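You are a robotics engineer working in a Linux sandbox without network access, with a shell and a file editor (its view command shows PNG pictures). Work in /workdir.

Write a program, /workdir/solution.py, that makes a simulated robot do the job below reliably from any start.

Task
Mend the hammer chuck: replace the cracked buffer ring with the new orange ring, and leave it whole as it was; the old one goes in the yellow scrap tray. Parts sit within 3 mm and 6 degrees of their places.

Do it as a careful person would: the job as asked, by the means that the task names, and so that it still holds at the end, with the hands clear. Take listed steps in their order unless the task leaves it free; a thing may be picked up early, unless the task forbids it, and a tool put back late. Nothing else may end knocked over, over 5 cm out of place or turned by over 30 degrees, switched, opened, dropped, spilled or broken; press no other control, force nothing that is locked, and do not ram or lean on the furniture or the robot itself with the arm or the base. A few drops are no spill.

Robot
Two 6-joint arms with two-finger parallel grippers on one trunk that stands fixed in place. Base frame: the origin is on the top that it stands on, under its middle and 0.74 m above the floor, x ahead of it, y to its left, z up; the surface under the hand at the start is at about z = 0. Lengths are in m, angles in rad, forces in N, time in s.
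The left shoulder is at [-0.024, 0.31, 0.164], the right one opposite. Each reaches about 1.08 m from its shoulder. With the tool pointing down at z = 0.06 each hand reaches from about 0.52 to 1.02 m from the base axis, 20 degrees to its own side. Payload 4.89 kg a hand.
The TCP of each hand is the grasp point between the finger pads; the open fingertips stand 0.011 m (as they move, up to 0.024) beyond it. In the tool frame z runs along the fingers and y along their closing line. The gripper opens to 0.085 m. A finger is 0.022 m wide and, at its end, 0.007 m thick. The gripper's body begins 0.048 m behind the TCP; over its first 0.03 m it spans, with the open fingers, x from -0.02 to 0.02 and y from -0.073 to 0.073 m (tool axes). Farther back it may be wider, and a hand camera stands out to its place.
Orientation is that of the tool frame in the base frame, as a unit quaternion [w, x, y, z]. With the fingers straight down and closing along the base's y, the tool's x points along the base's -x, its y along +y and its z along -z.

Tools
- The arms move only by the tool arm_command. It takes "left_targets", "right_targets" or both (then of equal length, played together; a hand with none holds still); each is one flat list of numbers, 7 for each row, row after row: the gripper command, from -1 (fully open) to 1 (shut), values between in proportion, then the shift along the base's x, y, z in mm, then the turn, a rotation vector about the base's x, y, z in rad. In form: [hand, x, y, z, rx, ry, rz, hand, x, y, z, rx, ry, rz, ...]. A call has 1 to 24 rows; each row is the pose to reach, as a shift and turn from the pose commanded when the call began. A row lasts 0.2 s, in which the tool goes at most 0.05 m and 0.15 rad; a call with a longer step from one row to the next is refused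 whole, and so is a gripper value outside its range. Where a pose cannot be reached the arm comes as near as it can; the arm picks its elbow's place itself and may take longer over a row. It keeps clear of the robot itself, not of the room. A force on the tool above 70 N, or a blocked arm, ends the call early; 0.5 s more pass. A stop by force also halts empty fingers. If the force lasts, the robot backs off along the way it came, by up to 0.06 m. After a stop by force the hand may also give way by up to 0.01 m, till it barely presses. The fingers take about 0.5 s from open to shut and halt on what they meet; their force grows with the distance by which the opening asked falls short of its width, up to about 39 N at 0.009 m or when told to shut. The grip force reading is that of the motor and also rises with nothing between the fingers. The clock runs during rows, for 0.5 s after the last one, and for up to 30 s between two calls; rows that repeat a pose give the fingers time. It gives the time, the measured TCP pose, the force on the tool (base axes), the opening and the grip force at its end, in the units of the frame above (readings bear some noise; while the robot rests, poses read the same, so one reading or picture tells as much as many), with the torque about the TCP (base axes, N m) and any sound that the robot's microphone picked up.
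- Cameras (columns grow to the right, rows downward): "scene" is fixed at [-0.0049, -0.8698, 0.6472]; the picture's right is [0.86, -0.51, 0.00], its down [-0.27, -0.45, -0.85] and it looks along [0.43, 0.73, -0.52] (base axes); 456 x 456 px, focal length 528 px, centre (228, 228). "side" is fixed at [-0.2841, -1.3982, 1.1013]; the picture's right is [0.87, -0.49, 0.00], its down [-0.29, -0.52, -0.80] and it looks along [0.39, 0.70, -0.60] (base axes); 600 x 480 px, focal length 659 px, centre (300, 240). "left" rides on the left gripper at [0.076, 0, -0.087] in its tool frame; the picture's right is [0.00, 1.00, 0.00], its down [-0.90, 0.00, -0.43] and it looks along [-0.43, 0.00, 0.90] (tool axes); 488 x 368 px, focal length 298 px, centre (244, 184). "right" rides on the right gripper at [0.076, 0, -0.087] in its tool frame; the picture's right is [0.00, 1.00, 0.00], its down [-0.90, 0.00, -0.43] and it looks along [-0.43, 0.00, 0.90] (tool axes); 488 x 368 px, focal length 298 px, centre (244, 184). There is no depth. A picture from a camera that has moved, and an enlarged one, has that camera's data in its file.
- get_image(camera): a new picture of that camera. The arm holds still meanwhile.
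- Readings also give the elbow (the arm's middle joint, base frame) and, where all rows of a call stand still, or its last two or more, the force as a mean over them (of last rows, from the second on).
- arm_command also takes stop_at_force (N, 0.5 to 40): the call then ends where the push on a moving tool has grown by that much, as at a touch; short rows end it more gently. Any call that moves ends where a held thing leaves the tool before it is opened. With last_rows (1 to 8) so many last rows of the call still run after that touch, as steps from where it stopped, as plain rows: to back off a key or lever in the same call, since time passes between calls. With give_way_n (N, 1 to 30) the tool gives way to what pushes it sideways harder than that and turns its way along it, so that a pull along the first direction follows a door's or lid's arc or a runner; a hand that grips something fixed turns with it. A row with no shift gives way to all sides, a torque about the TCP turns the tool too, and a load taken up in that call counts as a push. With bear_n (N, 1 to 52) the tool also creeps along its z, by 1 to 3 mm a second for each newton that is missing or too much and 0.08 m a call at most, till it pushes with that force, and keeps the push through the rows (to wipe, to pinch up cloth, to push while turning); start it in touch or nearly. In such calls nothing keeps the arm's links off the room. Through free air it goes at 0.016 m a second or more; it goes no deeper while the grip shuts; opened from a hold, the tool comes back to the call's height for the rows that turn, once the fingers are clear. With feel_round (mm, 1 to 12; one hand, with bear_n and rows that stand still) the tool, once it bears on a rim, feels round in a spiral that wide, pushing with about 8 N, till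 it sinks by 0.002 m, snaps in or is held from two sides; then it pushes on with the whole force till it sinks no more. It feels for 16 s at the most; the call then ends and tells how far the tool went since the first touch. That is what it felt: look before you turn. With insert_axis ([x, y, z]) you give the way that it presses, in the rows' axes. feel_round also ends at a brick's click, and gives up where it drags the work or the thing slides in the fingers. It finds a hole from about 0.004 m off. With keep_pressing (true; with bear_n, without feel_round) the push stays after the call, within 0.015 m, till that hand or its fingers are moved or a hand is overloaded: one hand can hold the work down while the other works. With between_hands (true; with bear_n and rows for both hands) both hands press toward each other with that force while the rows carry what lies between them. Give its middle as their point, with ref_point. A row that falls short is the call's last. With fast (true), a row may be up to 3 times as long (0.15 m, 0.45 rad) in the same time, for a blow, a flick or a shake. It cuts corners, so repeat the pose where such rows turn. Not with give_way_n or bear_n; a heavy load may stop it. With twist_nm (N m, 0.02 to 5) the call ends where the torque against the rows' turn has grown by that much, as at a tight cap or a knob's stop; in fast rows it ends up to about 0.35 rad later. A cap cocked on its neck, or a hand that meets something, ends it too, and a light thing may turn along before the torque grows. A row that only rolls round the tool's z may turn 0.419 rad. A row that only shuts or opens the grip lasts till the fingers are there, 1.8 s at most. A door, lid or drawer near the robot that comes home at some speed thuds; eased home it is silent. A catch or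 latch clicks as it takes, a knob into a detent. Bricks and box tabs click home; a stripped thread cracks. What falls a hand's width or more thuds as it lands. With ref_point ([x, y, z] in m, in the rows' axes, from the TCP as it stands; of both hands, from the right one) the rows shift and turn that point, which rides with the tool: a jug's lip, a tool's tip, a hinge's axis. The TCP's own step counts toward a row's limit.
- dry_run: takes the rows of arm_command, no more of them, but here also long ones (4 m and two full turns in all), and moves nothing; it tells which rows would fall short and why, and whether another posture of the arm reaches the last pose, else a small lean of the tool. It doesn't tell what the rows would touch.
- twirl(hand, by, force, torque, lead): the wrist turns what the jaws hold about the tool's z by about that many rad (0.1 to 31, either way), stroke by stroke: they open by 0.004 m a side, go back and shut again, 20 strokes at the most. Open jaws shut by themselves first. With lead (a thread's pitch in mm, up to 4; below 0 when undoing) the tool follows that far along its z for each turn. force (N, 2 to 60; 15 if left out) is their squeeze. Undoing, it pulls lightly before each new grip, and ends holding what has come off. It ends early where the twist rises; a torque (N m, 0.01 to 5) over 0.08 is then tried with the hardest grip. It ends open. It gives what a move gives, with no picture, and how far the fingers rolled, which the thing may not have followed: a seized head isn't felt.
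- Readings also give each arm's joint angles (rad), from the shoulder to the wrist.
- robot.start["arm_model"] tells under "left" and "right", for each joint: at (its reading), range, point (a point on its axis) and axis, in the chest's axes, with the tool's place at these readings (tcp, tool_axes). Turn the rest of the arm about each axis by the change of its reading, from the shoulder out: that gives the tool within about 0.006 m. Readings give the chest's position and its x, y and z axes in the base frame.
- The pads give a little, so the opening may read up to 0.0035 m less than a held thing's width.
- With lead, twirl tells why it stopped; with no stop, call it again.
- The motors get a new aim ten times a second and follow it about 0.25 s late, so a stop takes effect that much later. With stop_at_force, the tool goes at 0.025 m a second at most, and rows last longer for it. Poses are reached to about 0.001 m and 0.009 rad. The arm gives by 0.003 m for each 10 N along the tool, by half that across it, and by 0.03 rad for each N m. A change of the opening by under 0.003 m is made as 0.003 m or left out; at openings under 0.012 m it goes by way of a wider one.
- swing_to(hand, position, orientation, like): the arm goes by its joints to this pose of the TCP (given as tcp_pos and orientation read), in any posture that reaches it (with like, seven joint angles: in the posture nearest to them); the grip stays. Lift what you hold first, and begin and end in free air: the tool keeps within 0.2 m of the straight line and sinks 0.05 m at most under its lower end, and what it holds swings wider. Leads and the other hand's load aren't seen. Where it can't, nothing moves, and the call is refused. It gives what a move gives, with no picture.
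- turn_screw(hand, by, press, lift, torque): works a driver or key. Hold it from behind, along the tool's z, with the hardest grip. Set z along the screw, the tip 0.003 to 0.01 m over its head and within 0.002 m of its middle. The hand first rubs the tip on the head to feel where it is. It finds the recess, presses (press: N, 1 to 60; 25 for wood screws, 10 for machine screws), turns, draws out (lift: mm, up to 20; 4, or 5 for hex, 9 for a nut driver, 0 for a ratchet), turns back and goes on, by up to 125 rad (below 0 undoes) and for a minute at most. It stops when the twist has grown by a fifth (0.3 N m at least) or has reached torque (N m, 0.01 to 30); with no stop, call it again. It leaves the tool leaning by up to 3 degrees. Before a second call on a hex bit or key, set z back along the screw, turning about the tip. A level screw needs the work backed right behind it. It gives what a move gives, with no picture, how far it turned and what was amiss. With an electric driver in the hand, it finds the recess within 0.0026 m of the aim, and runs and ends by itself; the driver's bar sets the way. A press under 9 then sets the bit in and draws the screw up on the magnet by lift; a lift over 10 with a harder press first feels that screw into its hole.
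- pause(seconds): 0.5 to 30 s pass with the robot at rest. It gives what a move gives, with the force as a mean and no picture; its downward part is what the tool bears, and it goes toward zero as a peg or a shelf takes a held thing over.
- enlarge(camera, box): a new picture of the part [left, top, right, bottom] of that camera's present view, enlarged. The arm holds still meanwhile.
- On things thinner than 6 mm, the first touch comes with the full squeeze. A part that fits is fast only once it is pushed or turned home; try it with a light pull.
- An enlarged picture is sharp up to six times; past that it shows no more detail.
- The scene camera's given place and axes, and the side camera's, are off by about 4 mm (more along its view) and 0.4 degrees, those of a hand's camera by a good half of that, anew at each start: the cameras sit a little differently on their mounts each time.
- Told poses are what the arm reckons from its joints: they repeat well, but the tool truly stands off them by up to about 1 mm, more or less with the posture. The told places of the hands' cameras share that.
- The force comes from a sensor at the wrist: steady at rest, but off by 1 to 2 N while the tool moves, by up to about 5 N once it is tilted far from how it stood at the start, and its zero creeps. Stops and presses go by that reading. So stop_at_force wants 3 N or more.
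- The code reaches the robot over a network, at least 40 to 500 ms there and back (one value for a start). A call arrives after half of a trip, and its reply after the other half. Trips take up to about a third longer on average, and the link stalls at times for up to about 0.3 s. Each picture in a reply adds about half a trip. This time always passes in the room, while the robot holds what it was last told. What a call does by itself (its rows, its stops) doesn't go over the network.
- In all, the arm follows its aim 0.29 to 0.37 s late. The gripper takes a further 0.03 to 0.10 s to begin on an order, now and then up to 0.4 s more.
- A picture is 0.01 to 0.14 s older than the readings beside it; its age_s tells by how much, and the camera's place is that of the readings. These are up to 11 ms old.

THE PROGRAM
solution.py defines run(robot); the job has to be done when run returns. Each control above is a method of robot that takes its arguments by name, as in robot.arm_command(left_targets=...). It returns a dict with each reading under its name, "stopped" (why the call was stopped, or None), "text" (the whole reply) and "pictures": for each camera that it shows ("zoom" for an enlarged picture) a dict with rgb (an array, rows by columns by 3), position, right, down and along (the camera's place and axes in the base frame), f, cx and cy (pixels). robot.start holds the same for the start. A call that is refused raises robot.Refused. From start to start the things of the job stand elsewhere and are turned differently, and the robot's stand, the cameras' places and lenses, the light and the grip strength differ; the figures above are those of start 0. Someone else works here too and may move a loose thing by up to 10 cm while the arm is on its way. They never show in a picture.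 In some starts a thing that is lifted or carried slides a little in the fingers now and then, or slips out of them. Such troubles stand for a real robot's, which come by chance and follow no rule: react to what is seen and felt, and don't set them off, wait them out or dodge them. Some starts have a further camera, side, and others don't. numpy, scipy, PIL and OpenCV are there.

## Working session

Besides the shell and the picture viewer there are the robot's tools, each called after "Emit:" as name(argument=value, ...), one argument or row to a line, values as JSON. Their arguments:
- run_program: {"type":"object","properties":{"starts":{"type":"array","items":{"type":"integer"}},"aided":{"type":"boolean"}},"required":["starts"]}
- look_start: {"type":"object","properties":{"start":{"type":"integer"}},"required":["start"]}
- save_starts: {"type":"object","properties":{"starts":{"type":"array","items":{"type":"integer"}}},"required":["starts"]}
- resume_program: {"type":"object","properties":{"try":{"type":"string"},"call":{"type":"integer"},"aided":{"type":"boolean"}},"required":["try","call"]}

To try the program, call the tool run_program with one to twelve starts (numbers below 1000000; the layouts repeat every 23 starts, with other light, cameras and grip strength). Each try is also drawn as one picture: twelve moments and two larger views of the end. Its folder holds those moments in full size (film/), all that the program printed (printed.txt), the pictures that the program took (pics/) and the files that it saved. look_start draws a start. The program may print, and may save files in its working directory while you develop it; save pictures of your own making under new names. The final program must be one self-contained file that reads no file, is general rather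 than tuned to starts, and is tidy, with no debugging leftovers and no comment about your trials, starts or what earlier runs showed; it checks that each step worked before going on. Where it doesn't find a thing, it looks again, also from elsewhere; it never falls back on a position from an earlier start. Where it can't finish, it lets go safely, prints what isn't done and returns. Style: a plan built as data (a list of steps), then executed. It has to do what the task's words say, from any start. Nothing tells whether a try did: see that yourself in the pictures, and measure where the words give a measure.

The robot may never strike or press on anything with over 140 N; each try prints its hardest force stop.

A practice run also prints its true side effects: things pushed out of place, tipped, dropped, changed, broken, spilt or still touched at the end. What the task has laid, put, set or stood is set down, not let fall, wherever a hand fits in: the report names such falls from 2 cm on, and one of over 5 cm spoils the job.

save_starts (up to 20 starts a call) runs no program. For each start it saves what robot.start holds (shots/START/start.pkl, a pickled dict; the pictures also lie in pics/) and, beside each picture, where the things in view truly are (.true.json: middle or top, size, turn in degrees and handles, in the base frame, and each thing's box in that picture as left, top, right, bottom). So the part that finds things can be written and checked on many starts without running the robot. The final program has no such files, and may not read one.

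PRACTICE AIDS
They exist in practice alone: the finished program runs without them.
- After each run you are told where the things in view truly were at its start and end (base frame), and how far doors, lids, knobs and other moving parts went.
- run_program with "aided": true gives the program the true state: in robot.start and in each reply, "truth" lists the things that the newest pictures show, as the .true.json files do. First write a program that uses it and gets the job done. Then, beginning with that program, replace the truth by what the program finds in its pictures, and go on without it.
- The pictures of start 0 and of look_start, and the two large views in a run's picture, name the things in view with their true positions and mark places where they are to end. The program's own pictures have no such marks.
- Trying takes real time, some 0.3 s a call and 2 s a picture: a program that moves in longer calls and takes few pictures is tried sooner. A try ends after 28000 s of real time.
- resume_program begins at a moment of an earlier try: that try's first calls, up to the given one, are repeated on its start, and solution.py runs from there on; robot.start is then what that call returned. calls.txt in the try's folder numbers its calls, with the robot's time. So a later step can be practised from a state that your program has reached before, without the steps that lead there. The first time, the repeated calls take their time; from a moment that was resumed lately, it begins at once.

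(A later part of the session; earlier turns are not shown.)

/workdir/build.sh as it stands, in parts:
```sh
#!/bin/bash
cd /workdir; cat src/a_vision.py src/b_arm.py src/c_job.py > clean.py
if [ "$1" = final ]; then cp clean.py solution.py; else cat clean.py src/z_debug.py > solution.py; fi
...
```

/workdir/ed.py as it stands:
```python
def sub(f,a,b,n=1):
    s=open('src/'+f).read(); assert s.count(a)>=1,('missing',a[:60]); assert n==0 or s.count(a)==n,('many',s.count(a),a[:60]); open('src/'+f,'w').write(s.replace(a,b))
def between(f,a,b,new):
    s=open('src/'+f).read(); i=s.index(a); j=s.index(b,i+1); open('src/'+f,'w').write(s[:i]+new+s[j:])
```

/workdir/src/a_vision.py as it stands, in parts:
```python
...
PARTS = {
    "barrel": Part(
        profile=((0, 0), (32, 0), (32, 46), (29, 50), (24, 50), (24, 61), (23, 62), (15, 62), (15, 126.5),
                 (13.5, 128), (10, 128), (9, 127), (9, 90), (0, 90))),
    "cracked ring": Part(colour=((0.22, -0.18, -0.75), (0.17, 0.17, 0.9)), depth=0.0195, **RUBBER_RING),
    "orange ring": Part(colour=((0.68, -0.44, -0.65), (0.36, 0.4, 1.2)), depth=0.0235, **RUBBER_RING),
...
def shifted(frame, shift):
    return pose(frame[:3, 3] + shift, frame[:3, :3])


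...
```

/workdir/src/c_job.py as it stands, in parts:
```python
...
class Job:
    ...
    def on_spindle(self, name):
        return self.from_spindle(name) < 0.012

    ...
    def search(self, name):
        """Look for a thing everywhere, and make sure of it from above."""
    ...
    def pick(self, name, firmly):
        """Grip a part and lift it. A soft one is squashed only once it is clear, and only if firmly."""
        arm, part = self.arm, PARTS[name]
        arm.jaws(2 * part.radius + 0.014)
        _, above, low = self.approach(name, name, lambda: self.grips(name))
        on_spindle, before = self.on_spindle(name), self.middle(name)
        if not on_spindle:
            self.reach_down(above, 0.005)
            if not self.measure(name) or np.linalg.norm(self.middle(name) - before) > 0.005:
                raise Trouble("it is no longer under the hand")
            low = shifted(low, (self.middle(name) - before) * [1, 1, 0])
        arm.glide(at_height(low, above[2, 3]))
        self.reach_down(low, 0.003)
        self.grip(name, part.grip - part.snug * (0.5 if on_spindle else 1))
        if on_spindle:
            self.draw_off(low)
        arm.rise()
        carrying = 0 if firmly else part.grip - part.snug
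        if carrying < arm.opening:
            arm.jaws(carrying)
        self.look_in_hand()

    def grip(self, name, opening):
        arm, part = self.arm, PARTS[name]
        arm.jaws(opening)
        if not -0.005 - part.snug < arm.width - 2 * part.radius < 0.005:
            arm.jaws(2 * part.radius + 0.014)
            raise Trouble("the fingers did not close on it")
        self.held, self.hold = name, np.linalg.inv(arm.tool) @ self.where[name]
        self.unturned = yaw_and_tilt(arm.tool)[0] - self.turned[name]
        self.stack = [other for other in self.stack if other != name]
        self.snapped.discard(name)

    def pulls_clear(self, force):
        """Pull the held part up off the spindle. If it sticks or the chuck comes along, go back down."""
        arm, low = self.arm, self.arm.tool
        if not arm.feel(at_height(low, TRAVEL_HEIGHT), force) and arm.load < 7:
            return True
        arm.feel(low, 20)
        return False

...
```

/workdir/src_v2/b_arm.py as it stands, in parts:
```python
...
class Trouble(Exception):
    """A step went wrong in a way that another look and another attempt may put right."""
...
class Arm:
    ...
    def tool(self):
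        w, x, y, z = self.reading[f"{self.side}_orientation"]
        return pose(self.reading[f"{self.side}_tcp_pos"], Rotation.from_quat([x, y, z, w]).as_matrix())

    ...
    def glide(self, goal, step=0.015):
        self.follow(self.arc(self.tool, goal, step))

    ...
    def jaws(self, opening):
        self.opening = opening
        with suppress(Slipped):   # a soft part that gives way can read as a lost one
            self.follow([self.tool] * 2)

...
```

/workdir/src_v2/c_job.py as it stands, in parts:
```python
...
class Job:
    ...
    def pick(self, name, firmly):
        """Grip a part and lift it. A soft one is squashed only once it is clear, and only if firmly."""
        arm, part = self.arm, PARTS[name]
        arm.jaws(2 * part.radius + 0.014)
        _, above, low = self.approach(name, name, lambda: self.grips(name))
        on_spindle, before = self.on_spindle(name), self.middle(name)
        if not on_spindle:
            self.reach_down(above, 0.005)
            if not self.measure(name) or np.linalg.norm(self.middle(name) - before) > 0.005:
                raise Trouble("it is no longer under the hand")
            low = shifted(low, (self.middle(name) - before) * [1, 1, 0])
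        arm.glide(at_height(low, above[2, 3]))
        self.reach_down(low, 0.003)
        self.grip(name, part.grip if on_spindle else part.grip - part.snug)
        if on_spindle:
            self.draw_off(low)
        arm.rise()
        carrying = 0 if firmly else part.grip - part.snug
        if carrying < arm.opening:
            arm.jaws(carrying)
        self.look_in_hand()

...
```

```bash
cd /workdir && sed -n 280,416p src/c_job.py; cat ed.py; cat src/z_drop.py
```

```text
        solution = least_squares(weighted, np.r_[np.zeros(6), self.middle(name)], loss="soft_l1", x_scale=1e-3).x
        if np.abs(weighted(solution)[:-7]).max() > 5:
            raise Trouble(f"the {name} moved while it was measured")
        arm.mount = pose(solution[:3], turn(solution[3:6]))

    def look_in_hand(self):
        """Measure how the part sits between the fingers, which may have squashed it to an oval."""
        if self.fingers_empty():
            raise Slipped("the fingers are empty")
        picture, tool = self.picture(), self.arm.tool
        model, part = self.model(self.held), PARTS[self.held]
        expected = tool @ self.hold
        narrowed = min(self.arm.width / (2 * part.radius), 1) if part.grip else 1
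        oval = np.eye(3) + (narrowed - 1) * np.outer(self.hold[1, :3], self.hold[1, :3])
        for leans, reach in (((0, -0.15, 0.15, -0.35, 0.35), 0.012), (np.arange(-8, 9) * 0.2, 0.024)):
            rotations = [turn(lean * tool[:3, 1]) @ expected[:3, :3] @ oval for lean in leans]
            frames = [model.centred(place(expected, model.middle), rotation) for rotation in rotations]
            zoom = self.close_up(picture, model, expected, reach)
            shifts = lattice((0.012, 0, reach), 0.001) @ tool[:3, :3].T
            guesses = [expected @ pose(0, oval)] + [best for frame in frames for best in zoom.scan(model, [frame], shifts)]
            seen = max((zoom.fit(model, guess, [tool[:3, 1]]) for guess in guesses), key=lambda fit: fit.score)
            if seen.shape > 0.5 and seen.colour > 0.35:
                hold = np.linalg.inv(tool) @ seen.frame @ pose(0, np.linalg.inv(oval))
                if place(hold, model.edges)[:, 2].min() < FINGER_REACH + 0.004:
                    self.hold = hold
                    return
        raise Trouble("it is not seen between the fingers")

    # ------------------------------------------------------------ choosing how to stand

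    def upright_lean(self):
        """The lean of the tool at which the held part stands upright."""
        return wrap(np.pi - np.arctan2(self.hold[0, 2], self.hold[2, 2]))

    def grips(self, name):
        """Tool poses that grip a part, each with a cost."""
        part, frame = PARTS[name], self.where[name]
        axis, floor = frame[:3, 2], self.floor_under(frame[:3, 3])[2]
        slant, towards = np.arccos(np.clip(axis[2], -1, 1)), np.arctan2(axis[1], axis[0])
        pads = place(frame, UP * (part.depth - PAD)) if slant < 0.45 else self.middle(name)
        if self.on_spindle(name):
            stances = [(towards + yaw, 0) for yaw in YAWS]
        elif slant < 0.45:
            stances = [(towards + yaw, lean) for yaw in YAWS for lean in (0, -0.15, 0.15, -0.3, 0.3, 0.5)]
        elif slant > 3:
            stances = [(yaw, LEAN_RANGE[1] - 0.01) for yaw in YAWS]
        else:
            stances = [(yaw, lean) for yaw in (towards, towards + np.pi)
                       for lean in np.r_[0, np.linspace(LEAN_RANGE[0] + 0.01, LEAN_RANGE[1] - 0.01, 12)]]

        def cost(yaw, lean):
            along_x, _, along_z = axis @ attitude(yaw, lean)
            upright = wrap(np.pi - np.arctan2(along_x, along_z))
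            nearer = upright if slant < 1.6 else upright - np.sign(upright) * np.pi / 2
            return (3 * (lean != 0) + 4 * abs(lean) + 20 * np.sin(slant) * abs(np.sin(yaw - towards))
                    + 12 * (not LEAN_RANGE[0] < nearer < LEAN_RANGE[1]))

        return [(off_the_floor(pose(pads - PAD * attitude(*stance)[:, 2], attitude(*stance)), floor), cost(*stance))
                for stance in stances]

    def lowered(self, name, point, rotation):
        """The tool pose, turned like this, at which the held part rests on a point."""
        hold = self.hold if self.held else pose(UP * PARTS[name].depth, DOWN)
        frame = self.model(name).lying(point, rotation @ hold[:3, :3])
        return off_the_floor(frame @ np.linalg.inv(hold), point[2])

    def settings(self, name, point):
        """Tool poses that set the held part on the bench: upright, or else a quarter turn nearer to that."""
        leans = [self.upright_lean() + quarter * np.pi / 2 for quarter in (0, 1, -1)]
        lean = np.clip(min(leans, key=lambda lean: abs(lean - np.clip(lean, *LEAN_RANGE))), *LEAN_RANGE)
        return [(self.lowered(name, point, attitude(yaw, lean)), 0) for yaw in self.unturned + YAWS]

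    def deliveries(self, name, goal, arm):
        """Tool poses that bring a part onto its seat on the spindle, or onto the tray's floor."""
        if goal == "spindle":
            seat = self.where["barrel"][:3, 3] + UP * (PARTS[name].seat + PARTS[name].depth)
            return [(pose(seat, attitude(yaw)), 0) for yaw in self.unturned + YAWS]
        tray = self.where["tray"]
        lengthwise = np.arctan2(tray[1, 0], tray[0, 0])
        across = unit(np.cross(tray[:3, 3] - arm.shoulder, UP))
        return [(self.lowered(name, self.floor_under(tray[:3, 3]), attitude(lengthwise + side, tilt=tilt * across)),
                 10 * abs(tilt)) for side in (-np.pi / 2, np.pi / 2) for tilt in np.arange(-6, 7) * 0.06]

    def ways(self, arm, name, options, into=None):
        """For the options that an arm can take, the best first: where to look from, and the way down."""
        onto_spindle = into == "barrel" or into is None and self.held is None and self.on_spindle(name)
        known = self.posts(name, into, *(self.stack if onto_spindle else ()))
        strangers = self.bench.strangers(self.posts())
        opening = 2 * PARTS[name].radius + 0.014
        handiest = self.unturned if self.held else yaw_and_tilt(arm.tool)[0]
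        ways = []
        for low, cost in options:
            above = at_height(low, TRAVEL_HEIGHT if onto_spindle else low[2, 3] + 0.05)
            if not (arm.reaches(low) and arm.reaches(above)):
                continue
            hover, yaw = arm.over(low), yaw_and_tilt(low)[0]
            wanted = shifted(pose([*low[:2, 3], TRAVEL_HEIGHT], hover[:3, :3]), -hover[:3, 0] * LOOK_AHEAD * bool(self.held))
            view = arm.over(wanted)
            gap = clearance([low, above, (above + hover) / 2, hover, view], opening, known)
            if gap > 0.001 and arm.reaches(hover) and arm.reaches(view):
                near = strangers[np.linalg.norm(strangers[:, :2] - low[:2, 3], axis=1) < 0.2]
                cost += (200 * max(0, 0.025 - gap) + 60 * np.clip(0.02 - clearance([low], opening, near), 0, 0.05)
                         + 50 * np.linalg.norm(view - wanted)
                         + 0.25 * abs(wrap(yaw - arm.posture(low)[0])) + 0.5 * abs(wrap(yaw - handiest)))
                ways.append((cost, view, [hover, above, low]))
        return [way[1:] for way in sorted(ways, key=lambda way: way[0])]

    def choose(self, name, options, into=None):
        for view, way in self.ways(self.arm, name, options, into)[:25]:
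            if self.arm.can_go(view, way):
                return view, way
        raise Trouble(f"the {self.arm.side} hand finds no way to get there")

    def approach(self, target, name, options, into=None):
        """Go over the target and measure it, again and again till it stays put. Gives the way down."""
        for _ in range(5):
            view, way = self.choose(name, options(), into)
            self.arm.travel(view)
            before = self.where[target]
            if not self.measure(target):
                raise Trouble(f"the {target} is not where it was")
            shift = self.where[target][:3, 3] - before[:3, 3]
            turned = np.abs(self.where[target][:3, :3] - before[:3, :3]).max()
            if np.linalg.norm(shift) < 0.006 and turned < 0.06:
                if self.arm.mount is not None or self.held:
                    return [shifted(way[0], shift * [1, 1, 0])] + [shifted(frame, shift) for frame in way[1:]]
                self.calibrate("barrel" if self.on_spindle(target) else target)
        raise Trouble(f"the {target} could not be measured at rest")

    def free_spots(self, name, arms):
        """Bare places near the chuck, with room for the part and the fingers, that these arms reach."""
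        room = self.bench.room(self.posts(name)) - PARTS[name].radius
        distance = np.linalg.norm(self.bench.points - self.where["barrel"][:3, 3], axis=-1)
        usable = (room > 0.012) & (distance > 0.105)
        cost = (distance - 5 * np.minimum(room, 0.045))[usable]
        for point in self.bench.points[usable][np.argsort(cost)]:
            heights = [point + [x, y, z] for x, y in ((0.012, 0), (-0.012, 0), (0, -0.012)) for z in (0.02, 0.15)]
def sub(f,a,b,n=1):
    s=open('src/'+f).read(); assert s.count(a)>=1,('missing',a[:60]); assert n==0 or s.count(a)==n,('many',s.count(a),a[:60]); open('src/'+f,'w').write(s.replace(a,b))
def between(f,a,b,new):
    s=open('src/'+f).read(); i=s.index(a); j=s.index(b,i+1); open('src/'+f,'w').write(s[:i]+new+s[j:])


# ======== development only: drop parts on the way
_rng=np.random.default_rng(); _J=[]; _DROPS={}
_init=Job.__init__
def _i(s,r): _init(s,r); _J.append(s)
Job.__init__=_i
_travel=Arm.travel
def _t(arm,goal):
    job=_J[0]
    if job.held and arm is job.arm and _DROPS.get(job.held,0)<DROPMAX.get(job.held,1) and _rng.random()<0.6:
        route=arm.route(goal)
        if len(route)>6:
            _DROPS[job.held]=_DROPS.get(job.held,0)+1
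            k=int(_rng.integers(3,len(route)-1)); lean=_rng.choice([0,0.5,1.0])
            arm.follow(route[:k])
            if lean: arm.glide(pose(arm.tool[:3,3],attitude(yaw_and_tilt(arm.tool)[0],lean)))
            _log('DROP',job.held,_f(arm.tool[:3,3]),lean)
            arm.opening=WIDE_OPEN; arm.follow(arm.arc(arm.tool,shifted(arm.tool,unit(_rng.normal(size=3)*[1,1,0])*0.04),0.012))
            raise Slipped('dropped by the harness')
    return _travel(arm,goal)
Arm.travel=_t
DROPMAX={'dust cap':2,'grip sleeve':2}
```

```bash
cd /workdir && sed -n 1,110p src/a_vision.py; cat src/z_debug.py
```

```text
"""Mend the hammer chuck: swap its cracked buffer ring for the new orange one.

The chuck is a stack on an upright spindle: buffer ring, stop ring, grip sleeve, dust cap.
PLAN lists where each part has to go. Every step measures the part in the hand camera,
carries it, and looks again to see that it arrived; a part that was lost is searched for.
Lengths are in metres, but for the profiles of the parts; poses are 4 x 4 matrices.
"""
from contextlib import suppress
from dataclasses import dataclass
from functools import lru_cache
from itertools import islice

import cv2
import numpy as np
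from scipy.optimize import least_squares, minimize
from scipy.spatial.transform import Rotation

PLAN = [
    ("dust cap", "bench"),
    ("grip sleeve", "bench"),
    ("stop ring", "bench"),
    ("cracked ring", "tray"),
    ("orange ring", "spindle"),
    ("stop ring", "spindle"),
    ("grip sleeve", "spindle"),
    ("dust cap", "spindle"),
]
MOVED = {name for name, _ in PLAN}


# ---------------------------------------------------------------- the things of the job

@dataclass(frozen=True)
class Part:
    profile: tuple           # outline (radius, height) in mm, anticlockwise from the foot
    colour: tuple = None     # (middle, spread) of log(R/G), log(B/G), log(G), against the bench
    seat: float = 0.0        # height of its foot in the assembled chuck
    depth: float = 0.0       # height of the TCP over its foot when it is gripped
    grip: float = 0.0        # opening at which a soft part is held and stays round
    snug: float = 0.0        # how much narrower it is carried, where that grip is too light to trust
    push: float = 0.0        # force with which it is pressed onto its seat, or pulled off
    snaps: bool = False      # a push fit, which is heard to go home
    two_faced: bool = False  # may go on either way up
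    drab: bool = False       # has the colour of shadows and clutter, so its edges must fit the better
    core: tuple = (0, 0)     # half sides in mm of the rectangle round which the profile runs

    @property
    def radius(self):
        return max(r for r, _ in self.profile) / 1000

    @property
    def height(self):
        return max(z for _, z in self.profile) / 1000


RUBBER_RING = dict(
    profile=((16.6, 0), (22.4, 0), (24, 1.8), (24, 12.2), (22.4, 14), (16.6, 14), (15.5, 12.6), (15.5, 1.4)),
    seat=0.062, grip=0.0468, snug=0.0034, push=8, two_faced=True)
PARTS = {
    "barrel": Part(
        profile=((0, 0), (32, 0), (32, 46), (29, 50), (24, 50), (24, 61), (23, 62), (15, 62), (15, 126.5),
                 (13.5, 128), (10, 128), (9, 127), (9, 90), (0, 90))),
    "cracked ring": Part(colour=((0.22, -0.18, -0.75), (0.17, 0.17, 0.9)), depth=0.0195, **RUBBER_RING),
    "orange ring": Part(colour=((0.68, -0.44, -0.65), (0.36, 0.4, 1.2)), depth=0.0235, **RUBBER_RING),
    "stop ring": Part(
        profile=((16.3, 0), (23, 0), (23.5, 0.5), (23.5, 8.5), (23, 9), (16.3, 9), (15.5, 8.1), (15.5, 0.9)),
        colour=((0.24, -0.57, -0.4), (0.17, 0.33, 1.2)), seat=0.076, depth=0.023, push=8, two_faced=True),
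    "grip sleeve": Part(
        profile=((25, 0), (29, 0), (29, 42.4), (25, 50), (16.4, 50), (15.4, 48.6), (15.4, 27.5), (25, 27.5)),
        colour=((-0.02, 0.03, -0.95), (0.13, 0.14, 0.75)), seat=0.058, depth=0.035, push=12, drab=True),
    "dust cap": Part(
        profile=((15.5, 0), (22, 0), (22, 14), (20, 21), (16, 24), (10, 24), (9, 23), (9, 20), (15.5, 20)),
        colour=((0, 0.03, -1.4), (0.14, 0.15, 0.85)), seat=0.108, depth=0.0245, grip=0.0415,
        push=28, snaps=True, drab=True),
    "tray": Part(
        profile=((0, 0), (10, 0), (10, 30), (7, 30), (7, 4), (0, 4)), core=(50, 35),
        colour=((0.16, -1.05, -0.35), (0.16, 0.65, 1.0))),
}
ASSEMBLED = ("barrel", "cracked ring", "stop ring", "grip sleeve", "dust cap")
TRAY_FLOOR = 0.004
SPINDLE_WIDTH = 0.03


# ---------------------------------------------------------------- poses

UP = np.array([0.0, 0.0, 1.0])


def turn(vector):
    return Rotation.from_rotvec(vector).as_matrix()


def pose(position, rotation=None):
    matrix = np.eye(4)
    matrix[:3, 3] = position
    if rotation is not None:
        matrix[:3, :3] = rotation
    return matrix


def shifted(frame, shift):
    return pose(frame[:3, 3] + shift, frame[:3, :3])


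def at_height(frame, height):
    return shifted(frame, UP * (height - frame[2, 3]))


def place(frame, points):
    return points @ frame[:3, :3].T + frame[:3, 3]


# ======== development harness (not part of the final program)
import time as _time, traceback as _tb, pickle as _pk
_LOG=open('log.txt','w'); _PICS=[]; _T={}
_TN={'barrel':'hammer nose barrel','dust cap':'black dust cap','grip sleeve':'grey grip sleeve','stop ring':'bronze stop ring','cracked ring':'cracked buffer ring','orange ring':'orange ring','tray':'yellow scrap tray'}
def _log(*a): _LOG.write(' '.join(str(x) for x in a)+'\n'); _LOG.flush()
def _f(v,k=1000): return '('+' '.join('%.1f'%(k*x) for x in v)+')'
class _Spy:
    def __init__(s,r): s._r=r; s.start=r.start; s.Refused=r.Refused; s.n=0; s.clock=0
    def __getattr__(s,n):
        f=getattr(s._r,n)
        def g(**k):
            r=f(**k); s.n+=1; s.clock=r.get('clock',s.clock)
            for t in r.get('truth',[]): _T[t['name']]=t
            if n=='arm_command':
                h='left' if 'left_targets' in k else 'right'; heard=[l for l in r['text'].split('\n') if l.startswith('heard') or 'felt' in l or 'short' in l]
                _log('   #%d t%.0f'%(s.n,s.clock),h[0],_f(r[h+'_tcp_pos']),'F',r[h+'_force'],'w%.1f gf%.1f'%(1000*r[h+'_grip_width'],r[h+'_grip_force']),{a:b for a,b in k.items() if 'targ' not in a} or '',(r['stopped'] or '')[:90],heard or '')
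            if n=='dry_run' and 'short' in r['text']: _log('   dry',r['text'][:200].replace('\n',' '))
            if n in('get_image','enlarge'): _log('   #%d'%s.n,n,k.get('camera'))
            return r
        return g
def _wrap(cls,name,show):
    f=getattr(cls,name)
    def g(self,*a,**k):
        t=_time.process_time()
        try: r=f(self,*a,**k)
        except Trouble as e:
            _log(name,[x for x in a if isinstance(x,str)],'TROUBLE',e); raise
        _log(name,[x for x in a if isinstance(x,str)],show(self,a,r),'%.1fs'%(_time.process_time()-t)); return r
    setattr(cls,name,g)
def _err(job,n):
    t=_T.get(_TN[n])
    if n not in job.where: return 'unknown'
    m=place(job.where[n],model_of((n,)).middle)
    return _f(m)+' az%.2f'%job.where[n][2,2]+(' ERR'+_f(m-t['centre'])+' tilt%s'%t['tilt'] if t and 'centre' in t else '')
_wrap(Picture,'fit',lambda s,a,r:'%s shape %.2f col %.2f az%.3f'%(_f(r.frame[:3,3]),r.shape,r.colour,r.frame[2,2]))
for _n in('spot','spot_on_spindle','search'): _wrap(Job,_n,lambda s,a,r:'%s %s %s'%(r,_err(s,a[0]),len(s.stack)))
_wrap(Job,'look_in_hand',lambda s,a,r:'%s hold %s lean %.1f w%.1f'%(s.held,_f(s.hold[:3,3]),np.degrees(s.upright_lean()),1000*s.arm.width)+(' ERR'+_f(s.arm.tool[:3,:3].T@(place(s.arm.tool@s.hold,s.model(s.held).middle)-_T[_TN[s.held]]['centre']))+' tilt%s'%_T[_TN[s.held]]['tilt'] if _TN[s.held] in _T else ''))
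_wrap(Job,'calibrate',lambda s,a,r:_f(s.arm.mount[:3,3])+_f(Rotation.from_matrix(s.arm.mount[:3,:3]).as_rotvec()))
_wrap(Job,'choose',lambda s,a,r:'%s yaw %.2f tilt %s'%(_f(r[1][2][:3,3]),yaw_and_tilt(r[1][2])[0],_f(yaw_and_tilt(r[1][2])[1],57.3)))
_wrap(Bench,'confirm',lambda s,a,r:r)
for _n in('bring','pick','work_over','take_over','slide_on','discard','set_aside'): _wrap(Job,_n,lambda s,a,r:(r,s.arm.side))
_fin=Job.finish
def _finish(s):
    _fin(s); cv2.imwrite('bench.png',255*s.bench.bare[::-1,::-1])
Job.finish=_finish
_run=run
def run(robot):
    spy=_Spy(robot)
    for t in robot.start.get('truth',[]): _T[t['name']]=t
    try: _run(spy)
    except Exception:
        _log(_tb.format_exc()); print(_tb.format_exc()[-700:])
    print('calls',spy.n,'clock',spy.clock,'cpu %.0f'%_time.process_time())
```

```bash
cd /workdir && cp -r src src_v3 && cat > e1.py <<'EOF'
from ed import *
# 1. light grip on the spindle, centred by side force
sub('c_job.py',"self.grip(name, part.grip - part.snug * (0.5 if on_spindle else 1))","self.grip(name, part.grip if on_spindle else part.grip - part.snug)")
between('c_job.py',"    def grip(self, name, opening):","        self.held, self.hold = name",'''    def grip(self, name, opening):
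        arm, part = self.arm, PARTS[name]
        unloaded = arm.force
        arm.jaws(opening)
        if not -0.005 - part.snug < arm.width - 2 * part.radius < 0.005:
            arm.jaws(2 * part.radius + 0.014)
            raise Trouble("the fingers did not close on it")
        uneven = (arm.force - unloaded) @ arm.tool[:3, 1]
        if part.snug and self.on_spindle(name) and abs(uneven) > 1:   # a light grip needs both fingers to bear
            arm.glide(shifted(arm.tool, arm.tool[:3, 1] * np.clip(uneven / RUBBER_STIFFNESS, -0.002, 0.002)))
''')
sub('a_vision.py',"SPINDLE_WIDTH = 0.03\n","SPINDLE_WIDTH = 0.03\nRUBBER_STIFFNESS = 1500   # N/m, of a ring that one finger pushes against the spindle\n")
sub('b_arm.py','''    @property
    def load(self):
        return -self.reading[f"{self.side}_force"][2]
''','''    @property
    def force(self):
        return np.array(self.reading[f"{self.side}_force"])
''')
sub('c_job.py',"arm.load < 7","arm.force[2] > -7")
EOF
python3 e1.py; grep -n "\.load" src/*.py; ls runs | tail -30 | tr '\n' ' '; grep -h -B3 -A8 "grip" /dev/null; for r in runs/03[4-8]_start32; do echo $r; grep -n "pick \['cracked" $r/log.txt | head; done
```

```text
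026_start9 027_start9 028_start9 029_start9 030_start9 031_start9 032_start11 032_start13 032_start14 032_start16 032_start17 032_start18 032_start19 032_start20 033_start10 033_start11 033_start15 033_start2 033_start21 033_start22 034_start11 035_start10 036_start32 036_start40 036_start45 037_start32 038_start27 038_start32 038_start40 038_start45 runs/036_start32
195:pick ['cracked ring'] TROUBLE the fingers are empty
219:pick ['cracked ring'] TROUBLE the fingers are empty
242:pick ['cracked ring'] TROUBLE the fingers are empty
266:pick ['cracked ring'] TROUBLE the fingers are empty
299:pick ['cracked ring'] (None, 'left') 0.9s
runs/037_start32
runs/038_start32
1240:pick ['cracked ring'] TROUBLE it slipped out of the fingers
1295:pick ['cracked ring'] (None, 'right') 1.4s
```

```bash
cd /workdir && sed -n 110,356p src/a_vision.py
```

```text
def place(frame, points):
    return points @ frame[:3, :3].T + frame[:3, 3]


def unit(vectors):
    return vectors / (np.linalg.norm(vectors, axis=-1, keepdims=True) + 1e-12)


def wrap(angle):
    return (angle + np.pi) % (2 * np.pi) - np.pi


def swing(start, end):
    """The shortest turn, as a rotation vector, from one direction to another."""
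    normal = np.cross(start, end)
    return unit(normal) * np.arctan2(np.linalg.norm(normal), start @ end)


# ---------------------------------------------------------------- seeing

class Model:
    """The edges and the coloured skin of some parts; others may stand with them and hide them."""

    CELL = 0.25  # mm

    def __init__(self, names, others=()):
        foot = min(PARTS[name].seat for name in names)
        outlines = {name: np.array(PARTS[name].profile) + [0, 1000 * (PARTS[name].seat - foot)]
                    for name in names + others}
        self.core = np.array(PARTS[names[0]].core) / 1000
        self.low = min(outline[:, 1].min() for outline in outlines.values()) - 2
        solid = np.zeros((600, 200), np.uint8)
        for outline in outlines.values():
            cv2.fillPoly(solid, [np.round((outline - [0, self.low]) / self.CELL).astype(np.int32)], 1)
        self.solid = cv2.erode(solid, np.ones((3, 3), np.uint8)) > 0
        self.sides = np.vstack([np.hstack([outlines[name], np.roll(outlines[name], -1, 0)])
                                for name in names]) / 1000
        rims = [self.rim(r, z, 48) for r, z in self.sides[:, :2] if r > 0]
        self.edges, self.tangents = (np.vstack(column) for column in zip(*rims))
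        self.skins = {}
        for name in names if len(names) == 1 or not others else ():   # of a covered stack only edges count
            following = np.roll(outlines[name], -1, 0)
            middles = (outlines[name] + following)[np.linalg.norm(following - outlines[name], axis=1) > 4] / 2000
            skin = np.vstack([self.rim(r, z, 12)[0] for r, z in middles])
            if PARTS[name].colour and self.in_sight(skin, np.array([0.15, 0, 0.3])).sum() >= 6:
                self.skins[name] = skin
        top = self.sides[:, 1].max()
        self.middle = np.array([0, 0, top / 2])
        self.size = np.hypot(self.sides[:, 0].max() + np.hypot(*self.core), top / 2)

    def rim(self, radius, height, count):
        """Points and tangents of the curve that one point of the profile sweeps."""
        angles = (np.arange(count) + 0.5) * 2 * np.pi / count
        out = np.column_stack([np.cos(angles), np.sin(angles)])
        if self.core.any():
            corners = np.sign(out[count // 8::count // 4]) * self.core
            shares = (np.arange(count // 4)[:, None] + 0.5) / (count // 4)
            spans = np.roll(corners, -1, 0) - corners
            out = np.repeat(unit(spans[:, ::-1] * [1, -1]), count // 4, 0)
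            flat = (corners[:, None] + shares * spans[:, None]).reshape(-1, 2) + radius * out
        else:
            flat = radius * out
        return (np.column_stack([flat, np.full(count, height)]),
                np.column_stack([-out[:, 1], out[:, 0], np.zeros(count)]))

    def centred(self, middle, rotation):
        return pose(middle - rotation @ self.middle, rotation)

    def lying(self, point, rotation):
        """The pose in which it rests, turned like this, with its middle over a point."""
        frame = self.centred(point, rotation)
        return shifted(frame, UP * (point[2] - place(frame, self.edges)[:, 2].min()))

    def flanks(self, eye):
        """Points and tangents of the straight lines along which round faces turn out of sight."""
        points, tangents = [np.zeros((0, 3))], [np.zeros((0, 3))]
        for r0, z0, r1, z1 in self.sides:
            if z1 - z0 < 0.005 or self.core.any():
                continue
            cosine = (r0 + (r1 - r0) * (eye[2] - z0) / (z1 - z0)) / (np.hypot(*eye[:2]) + 1e-9)
            for sign in (-1, 1) if abs(cosine) < 1 else ():
                angle = np.arctan2(eye[1], eye[0]) + sign * np.arccos(cosine)
                ends = [np.array([r * np.cos(angle), r * np.sin(angle), z]) for r, z in ((r0, z0), (r1, z1))]
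                points.append(np.linspace(*ends, int((z1 - z0) / 0.003) + 2)[1:-1])
                tangents.append(np.tile(unit(ends[1] - ends[0]), (len(points[-1]), 1)))
        return np.vstack(points), np.vstack(tangents)

    def in_sight(self, points, eye):
        rays = points[:, None] + unit(eye - points)[:, None] * np.geomspace(0.0008, 0.11, 30)[:, None]
        radius = np.linalg.norm(np.maximum(np.abs(rays[..., :2]) - self.core, 0), axis=-1)
        row = np.clip((1000 * rays[..., 2] - self.low) / self.CELL + 0.5, 0, self.solid.shape[0] - 1)
        column = np.clip(1000 * radius / self.CELL + 0.5, 0, self.solid.shape[1] - 1)
        return ~self.solid[row.astype(int), column.astype(int)].any(1)

    def outline(self, frame, camera):
        """The edges that a camera sees of the model at this pose, in the model's axes."""
        eye = place(np.linalg.inv(frame), camera)
        points, tangents = (np.vstack(pair) for pair in zip((self.edges, self.tangents), self.flanks(eye)))
        seen = self.in_sight(points, eye)
        return points[seen], tangents[seen]


model_of = lru_cache(maxsize=None)(Model)


@dataclass
class Sighting:
    frame: np.ndarray   # pose of the thing's foot
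    shape: float        # how well the picture's edges follow the model's, at most 1
    colour: float       # share of its skin that has the right colour
    eye: np.ndarray     # pose of the camera

    @property
    def score(self):
        return self.shape * self.colour


class Picture:
    def __init__(self, shot, camera=None, mount=np.eye(4), bench=None):
        self.camera = camera
        axes = np.column_stack([shot["right"], shot["down"], shot["along"]])
        self.frame = pose(shot["position"], axes) @ mount
        self.focal, self.centre = shot["f"], np.array([shot["cx"], shot["cy"]]) - 0.5
        self.log = np.log(np.asarray(shot["rgb"], np.float32) + 8)
        self.size = np.array(self.log.shape[1::-1])
        red, green, blue = cv2.split(cv2.GaussianBlur(self.log, (0, 0), 0.8))
        self.tones = np.dstack([red - green, blue - green, green])
        self.bench = self.commonest_grey() if bench is None else bench

    def commonest_grey(self):
        tones = self.tones[::4, ::4].reshape(-1, 3)
        grey = tones[(np.abs(tones[:, :2]).max(1) < 0.35) & (tones[:, 2] > np.percentile(tones[:, 2], 40))]
        return np.median(grey if len(grey) else tones, axis=0)

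    def project(self, points):
        local = (points - self.frame[:3, 3]) @ self.frame[:3, :3]
        return self.centre + self.focal * local[..., :2] / np.maximum(local[..., 2:], 1e-4)

    def scale(self, point):
        """Pixels to a metre at this point."""
        return self.focal / np.linalg.norm(point - self.frame[:3, 3])

    def sample(self, image, points):
        """Values of an image at rows of points in space; zero outside the picture."""
        pixels = np.clip(self.project(points), -9, 9999).astype(np.float32)
        return np.concatenate([cv2.remap(image, pixels[i:i + 30000], None, cv2.INTER_LINEAR)
                               for i in range(0, len(pixels), 30000)])

    def likeness(self, colour):
        distance = (((self.tones - self.bench - colour[0]) / colour[1]) ** 2).sum(-1)
        return (1 / (1 + distance ** 3)).astype(np.float32)

    def edge_field(self, blur, sharp=False):
        """Edge normals as doubled angles, of unit length or (sharp) longest on the edge's crest."""
        smooth = cv2.GaussianBlur(self.log, (0, 0), blur)
        dy, dx = (blur * slope for slope in np.gradient(smooth, axis=(0, 1)))
        xx, yy, xy = (dx * dx).sum(-1), (dy * dy).sum(-1), (dx * dy).sum(-1)
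        weight = (xx + yy + 0.02 ** 2) ** (-0.75 if sharp else -1.0)
        return np.dstack([(xx - yy) * weight, 2 * xy * weight]).astype(np.float32)

    def edge_normals(self, frame, points, tangents):
        run = unit(self.project(place(frame, points + 1e-4 * tangents)) - self.project(place(frame, points)))
        return np.column_stack([run[:, 1] ** 2 - run[:, 0] ** 2, -2 * run[:, 0] * run[:, 1]])

    def colour_share(self, model, frame, shifts):
        share = np.ones(len(shifts))
        for name, skin in model.skins.items():
            seen = skin[model.in_sight(skin, place(np.linalg.inv(frame), self.frame[:3, 3]))]
            if len(seen) >= 6:
                likeness = self.likeness(PARTS[name].colour)
                share = np.minimum(share, self.sample(likeness, place(frame, seen) + shifts[:, None]).mean(1))
        return share

    def scan(self, model, frames, shifts, count=1):
        """The likeliest poses, well apart, of a model at one of the frames plus one of the shifts."""
        step = np.linalg.norm(shifts[1] - shifts[0])
        field = self.edge_field(np.clip(0.4 * step * self.scale(frames[0][:3, 3] + shifts.mean(0)), 1, 4))
        likeness = {name: self.likeness(PARTS[name].colour) for name in list(model.skins)[-1:]}
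        found = []
        for frame in frames:
            share = np.ones(len(shifts))
            for name, image in likeness.items():
                share = self.sample(image, place(frame, model.skins[name][::5]) + shifts[:, None]).mean(1)
            likely = np.flatnonzero(share > max(0.3, 0.6 * share.max()))
            blocks = np.round(shifts[likely] / 0.04) @ [1, 1e3, 1e6]
            for block in np.unique(blocks):
                group = likely[blocks == block]
                middle = shifted(frame, shifts[group].mean(0))
                points, tangents = model.outline(middle, self.frame[:3, 3])
                if len(points):
                    edges = self.sample(field, place(frame, points) + shifts[group][:, None])
                    score = (edges * self.edge_normals(middle, points, tangents)).sum(-1).mean(1) * share[group]
                    found.append((score.max(), shifted(frame, shifts[group[score.argmax()]])))
        best = []
        for _, frame in sorted(found, key=lambda entry: -entry[0]):
            if len(best) < count and all(np.linalg.norm(frame[:3, 3] - other[:3, 3]) > 0.03 for other in best):
                best.append(frame)
        return best

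    def fit(self, model, frame, axes=(), slide=None):
        """Settle a model onto the picture's edges. It may turn about the axes, and shift
        freely or only along slide."""
        scale = self.scale(frame[:3, 3])
        spins = np.reshape(axes, (-1, 3)) / model.size / 1000
        ray = unit(place(frame, model.middle) - self.frame[:3, 3])
        ways = (np.eye(3) + 3 * np.outer(ray, ray) if slide is None else slide[None]) / 1000
        for blur in (max(1.2, 0.0007 * scale), max(0.9, 0.00025 * scale)):
            start, field = frame, self.edge_field(blur, sharp=True)
            points, tangents = model.outline(start, self.frame[:3, 3])
            if len(points) < 10:
                return Sighting(frame, 0, 0, self.frame)
            normals = self.edge_normals(start, points, tangents)

            def moved(x):
                rotation = turn(x[len(ways):] @ spins) @ start[:3, :3]
                return model.centred(place(start, model.middle) + x[:len(ways)] @ ways, rotation)

            def misfit(x):
                return 1e-4 * x @ x - (self.sample(field, place(moved(x), points)[None]) * normals).sum(-1).mean()

            freedoms = len(ways) + len(spins)
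            simplex = np.vstack([np.zeros(freedoms), np.eye(freedoms)]) * 1000 * blur / scale
            frame = moved(minimize(misfit, simplex[0], method="Nelder-Mead",
                                   options={"initial_simplex": simplex, "xatol": 0.02, "fatol": 1e-4}).x)
        shape = (self.sample(self.edge_field(blur), place(frame, points)[None]) * normals).sum(-1).mean()
        return Sighting(frame, shape, self.colour_share(model, frame, np.zeros((1, 3)))[0], self.frame)


def rests(name):
    """The attitudes in which a thing can come to rest."""
    if name == "barrel":
        return [np.eye(3)]
    if name == "tray":
        return [turn(UP * yaw) for yaw in np.arange(0, np.pi, 0.13)]
    upright = [np.eye(3)] if PARTS[name].two_faced else [np.eye(3), turn([np.pi, 0, 0])]
    yaws = np.arange(0, len(upright) * np.pi, np.pi / 10)
    return upright + [turn(UP * yaw) @ turn([0, np.pi / 2, 0]) for yaw in yaws]


def tilts(angle, count=8):
    """Turns by this angle about level axes all round."""
    return [turn(angle * np.array([np.cos(yaw), np.sin(yaw), 0])) for yaw in np.arange(count) * 2 * np.pi / count]


def lattice(reach, step):
    """Shifts on a grid that reaches so far from zero along x, y and z."""
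    lines = [np.arange(-round(r / step), round(r / step) + 1) * step for r in reach]
```

```bash
cd /workdir && sed -n 184,196p runs/036_start32/log.txt | cut -c1-170; sed -n 284,299p runs/036_start32/log.txt | cut -c1-170; python3 - <<'EOF'
import glob,re,numpy as np
# side force change on closing on the cracked ring at the spindle
for d in sorted(glob.glob('runs/03[23]_*')):
    L=open(d+'/log.txt').read().split('\n')
    for i,l in enumerate(L):
        if l.startswith("pick ['cracked ring']"):
            ms=[x for x in L[max(0,i-25):i] if re.match(r'\s+#\d+ t',x)]
            k=[j for j,x in enumerate(ms) if re.search(r' w4[5-8]\.',x)]
            if k and k[0]>0:
                f=lambda x:np.array(eval(re.search(r'F (\[.*?\])',x).group(1)))
                print(d[5:],np.round(f(ms[k[0]])-f(ms[k[0]-1]),1),re.search(r'w\S+ gf\S+',ms[k[0]]).group(0),l[22:60])
EOF
```

```text
   #121 enlarge left
fit [] (400.5 -203.5 0.1) shape 0.75 col 1.00 az1.000 0.1s
fit [] (400.5 -203.5 63.4) shape 0.72 col 0.92 az1.000 0.1s
spot_on_spindle ['cracked ring'] True (400.5 -203.4 69.0) az1.00 ERR(-0.5 -1.4 0.0) tilt0 2 0.2s
   #122 t194 l (400.9 -203.7 190.5) F [-0.3, -0.1, 0.0] w61.9 gf0.1   
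   #123 t199 l (400.4 -203.5 81.5) F [-0.7, -0.2, 0.3] w61.9 gf0.1 {'stop_at_force': 7}  
   #124 t201 l (400.9 -203.5 81.8) F [1.7, -0.4, 0.6] w47.5 gf2.2   
   #125 t206 l (399.9 -203.1 189.6) F [-0.3, -0.2, -0.5] w46.8 gf0.1 {'stop_at_force': 8}  
   #126 t208 l (400.2 -202.9 190.2) F [0.1, -0.1, -0.5] w46.8 gf0.1   
   #127 t209 l (400.2 -202.9 190.1) F [-0.2, -0.2, -0.5] w0.0 gf19.5   
look_in_hand [] TROUBLE the fingers are empty
pick ['cracked ring'] TROUBLE the fingers are empty
   #128 t211 l (400.2 -202.9 190.1) F [0.0, 0.0, -0.8] w0.0 gf20.1   
spot_on_spindle ['cracked ring'] True (398.1 -203.3 81.7) az1.00 ERR(-0.9 -1.3 -0.3) tilt5 1 0.2s
   #183 t293 l (397.6 -203.8 190.8) F [-0.6, -0.4, -0.4] w62.8 gf0.2   
   #184 t298 l (398.2 -203.2 94.3) F [-0.2, -0.1, -0.3] w62.8 gf0.1 {'stop_at_force': 7}  
   #185 t299 l (398.5 -203.2 94.4) F [0.8, -0.2, -0.3] w47.5 gf1.2   
   #186 t305 l (398.3 -203.2 189.6) F [-0.4, -0.4, -1.0] w47.5 gf1.6 {'stop_at_force': 8}  
   #187 t307 l (398.4 -203.2 189.0) F [-0.3, -0.2, -0.6] w30.4 gf22.5   
   #188 get_image left
   #189 enlarge left
fit [] (398.7 -211.7 172.7) shape 0.41 col 0.77 az0.997 0.1s
fit [] (397.6 -204.2 163.6) shape 0.82 col 0.97 az1.000 0.1s
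fit [] (397.6 -204.3 163.7) shape 0.82 col 0.96 az1.000 0.1s
fit [] (397.6 -204.2 163.6) shape 0.82 col 0.97 az1.000 0.1s
fit [] (397.6 -207.3 165.4) shape 0.52 col 0.78 az0.975 0.1s
fit [] (397.7 -198.1 159.6) shape 0.47 col 0.87 az0.977 0.1s
look_in_hand [] cracked ring hold (1.0 0.8 25.3) lean 0.5 w30.4 ERR(2.3 0.4 -1.7) tilt2 0.6s
pick ['cracked ring'] (None, 'left') 0.9s
032_start11 [ 0.2 -0.1  0.2] w48.0 gf1.4 (None, 'left') 0.5s
032_start13 [0.3 0.1 0.7] w48.0 gf2.2 (None, 'left') 0.5s
032_start14 [ 1.  -2.3  1.5] w47.9 gf1.9 (None, 'right') 0.5s
032_start16 [-0.7 -0.3 -0.4] w47.6 gf1.6 (None, 'right') 0.5s
032_start17 [ 1.9 -1.3  0.8] w48.0 gf1.4 (None, 'left') 0.5s
032_start18 [-2.1  1.1  0.4] w47.7 gf3.8 (None, 'left') 0.5s
032_start19 [ 0.  -1.6  0.5] w48.0 gf2.7 (None, 'right') 0.5s
032_start20 [ 0.3 -0.3  0.9] w47.7 gf3.4 (None, 'left') 0.5s
033_start10 [ 2.5 -0.8  1.3] w47.7 gf3.5 (None, 'left') 1.1s
033_start11 [ 0.1  0.  -0.4] w48.0 gf1.1 (None, 'right') 1.1s
033_start15 [-0.3  0.9  0.7] w48.0 gf2.3 (None, 'right') 1.1s
033_start2 [ 0.4 -0.2  0.2] w48.0 gf3.3 (None, 'right') 1.1s
033_start21 [-1.   2.6  1. ] w48.0 gf1.6 (None, 'left') 1.0s
033_start22 [ 0.4 -0.2  0.1] w48.1 gf1.0 (None, 'left') 1.1s
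```

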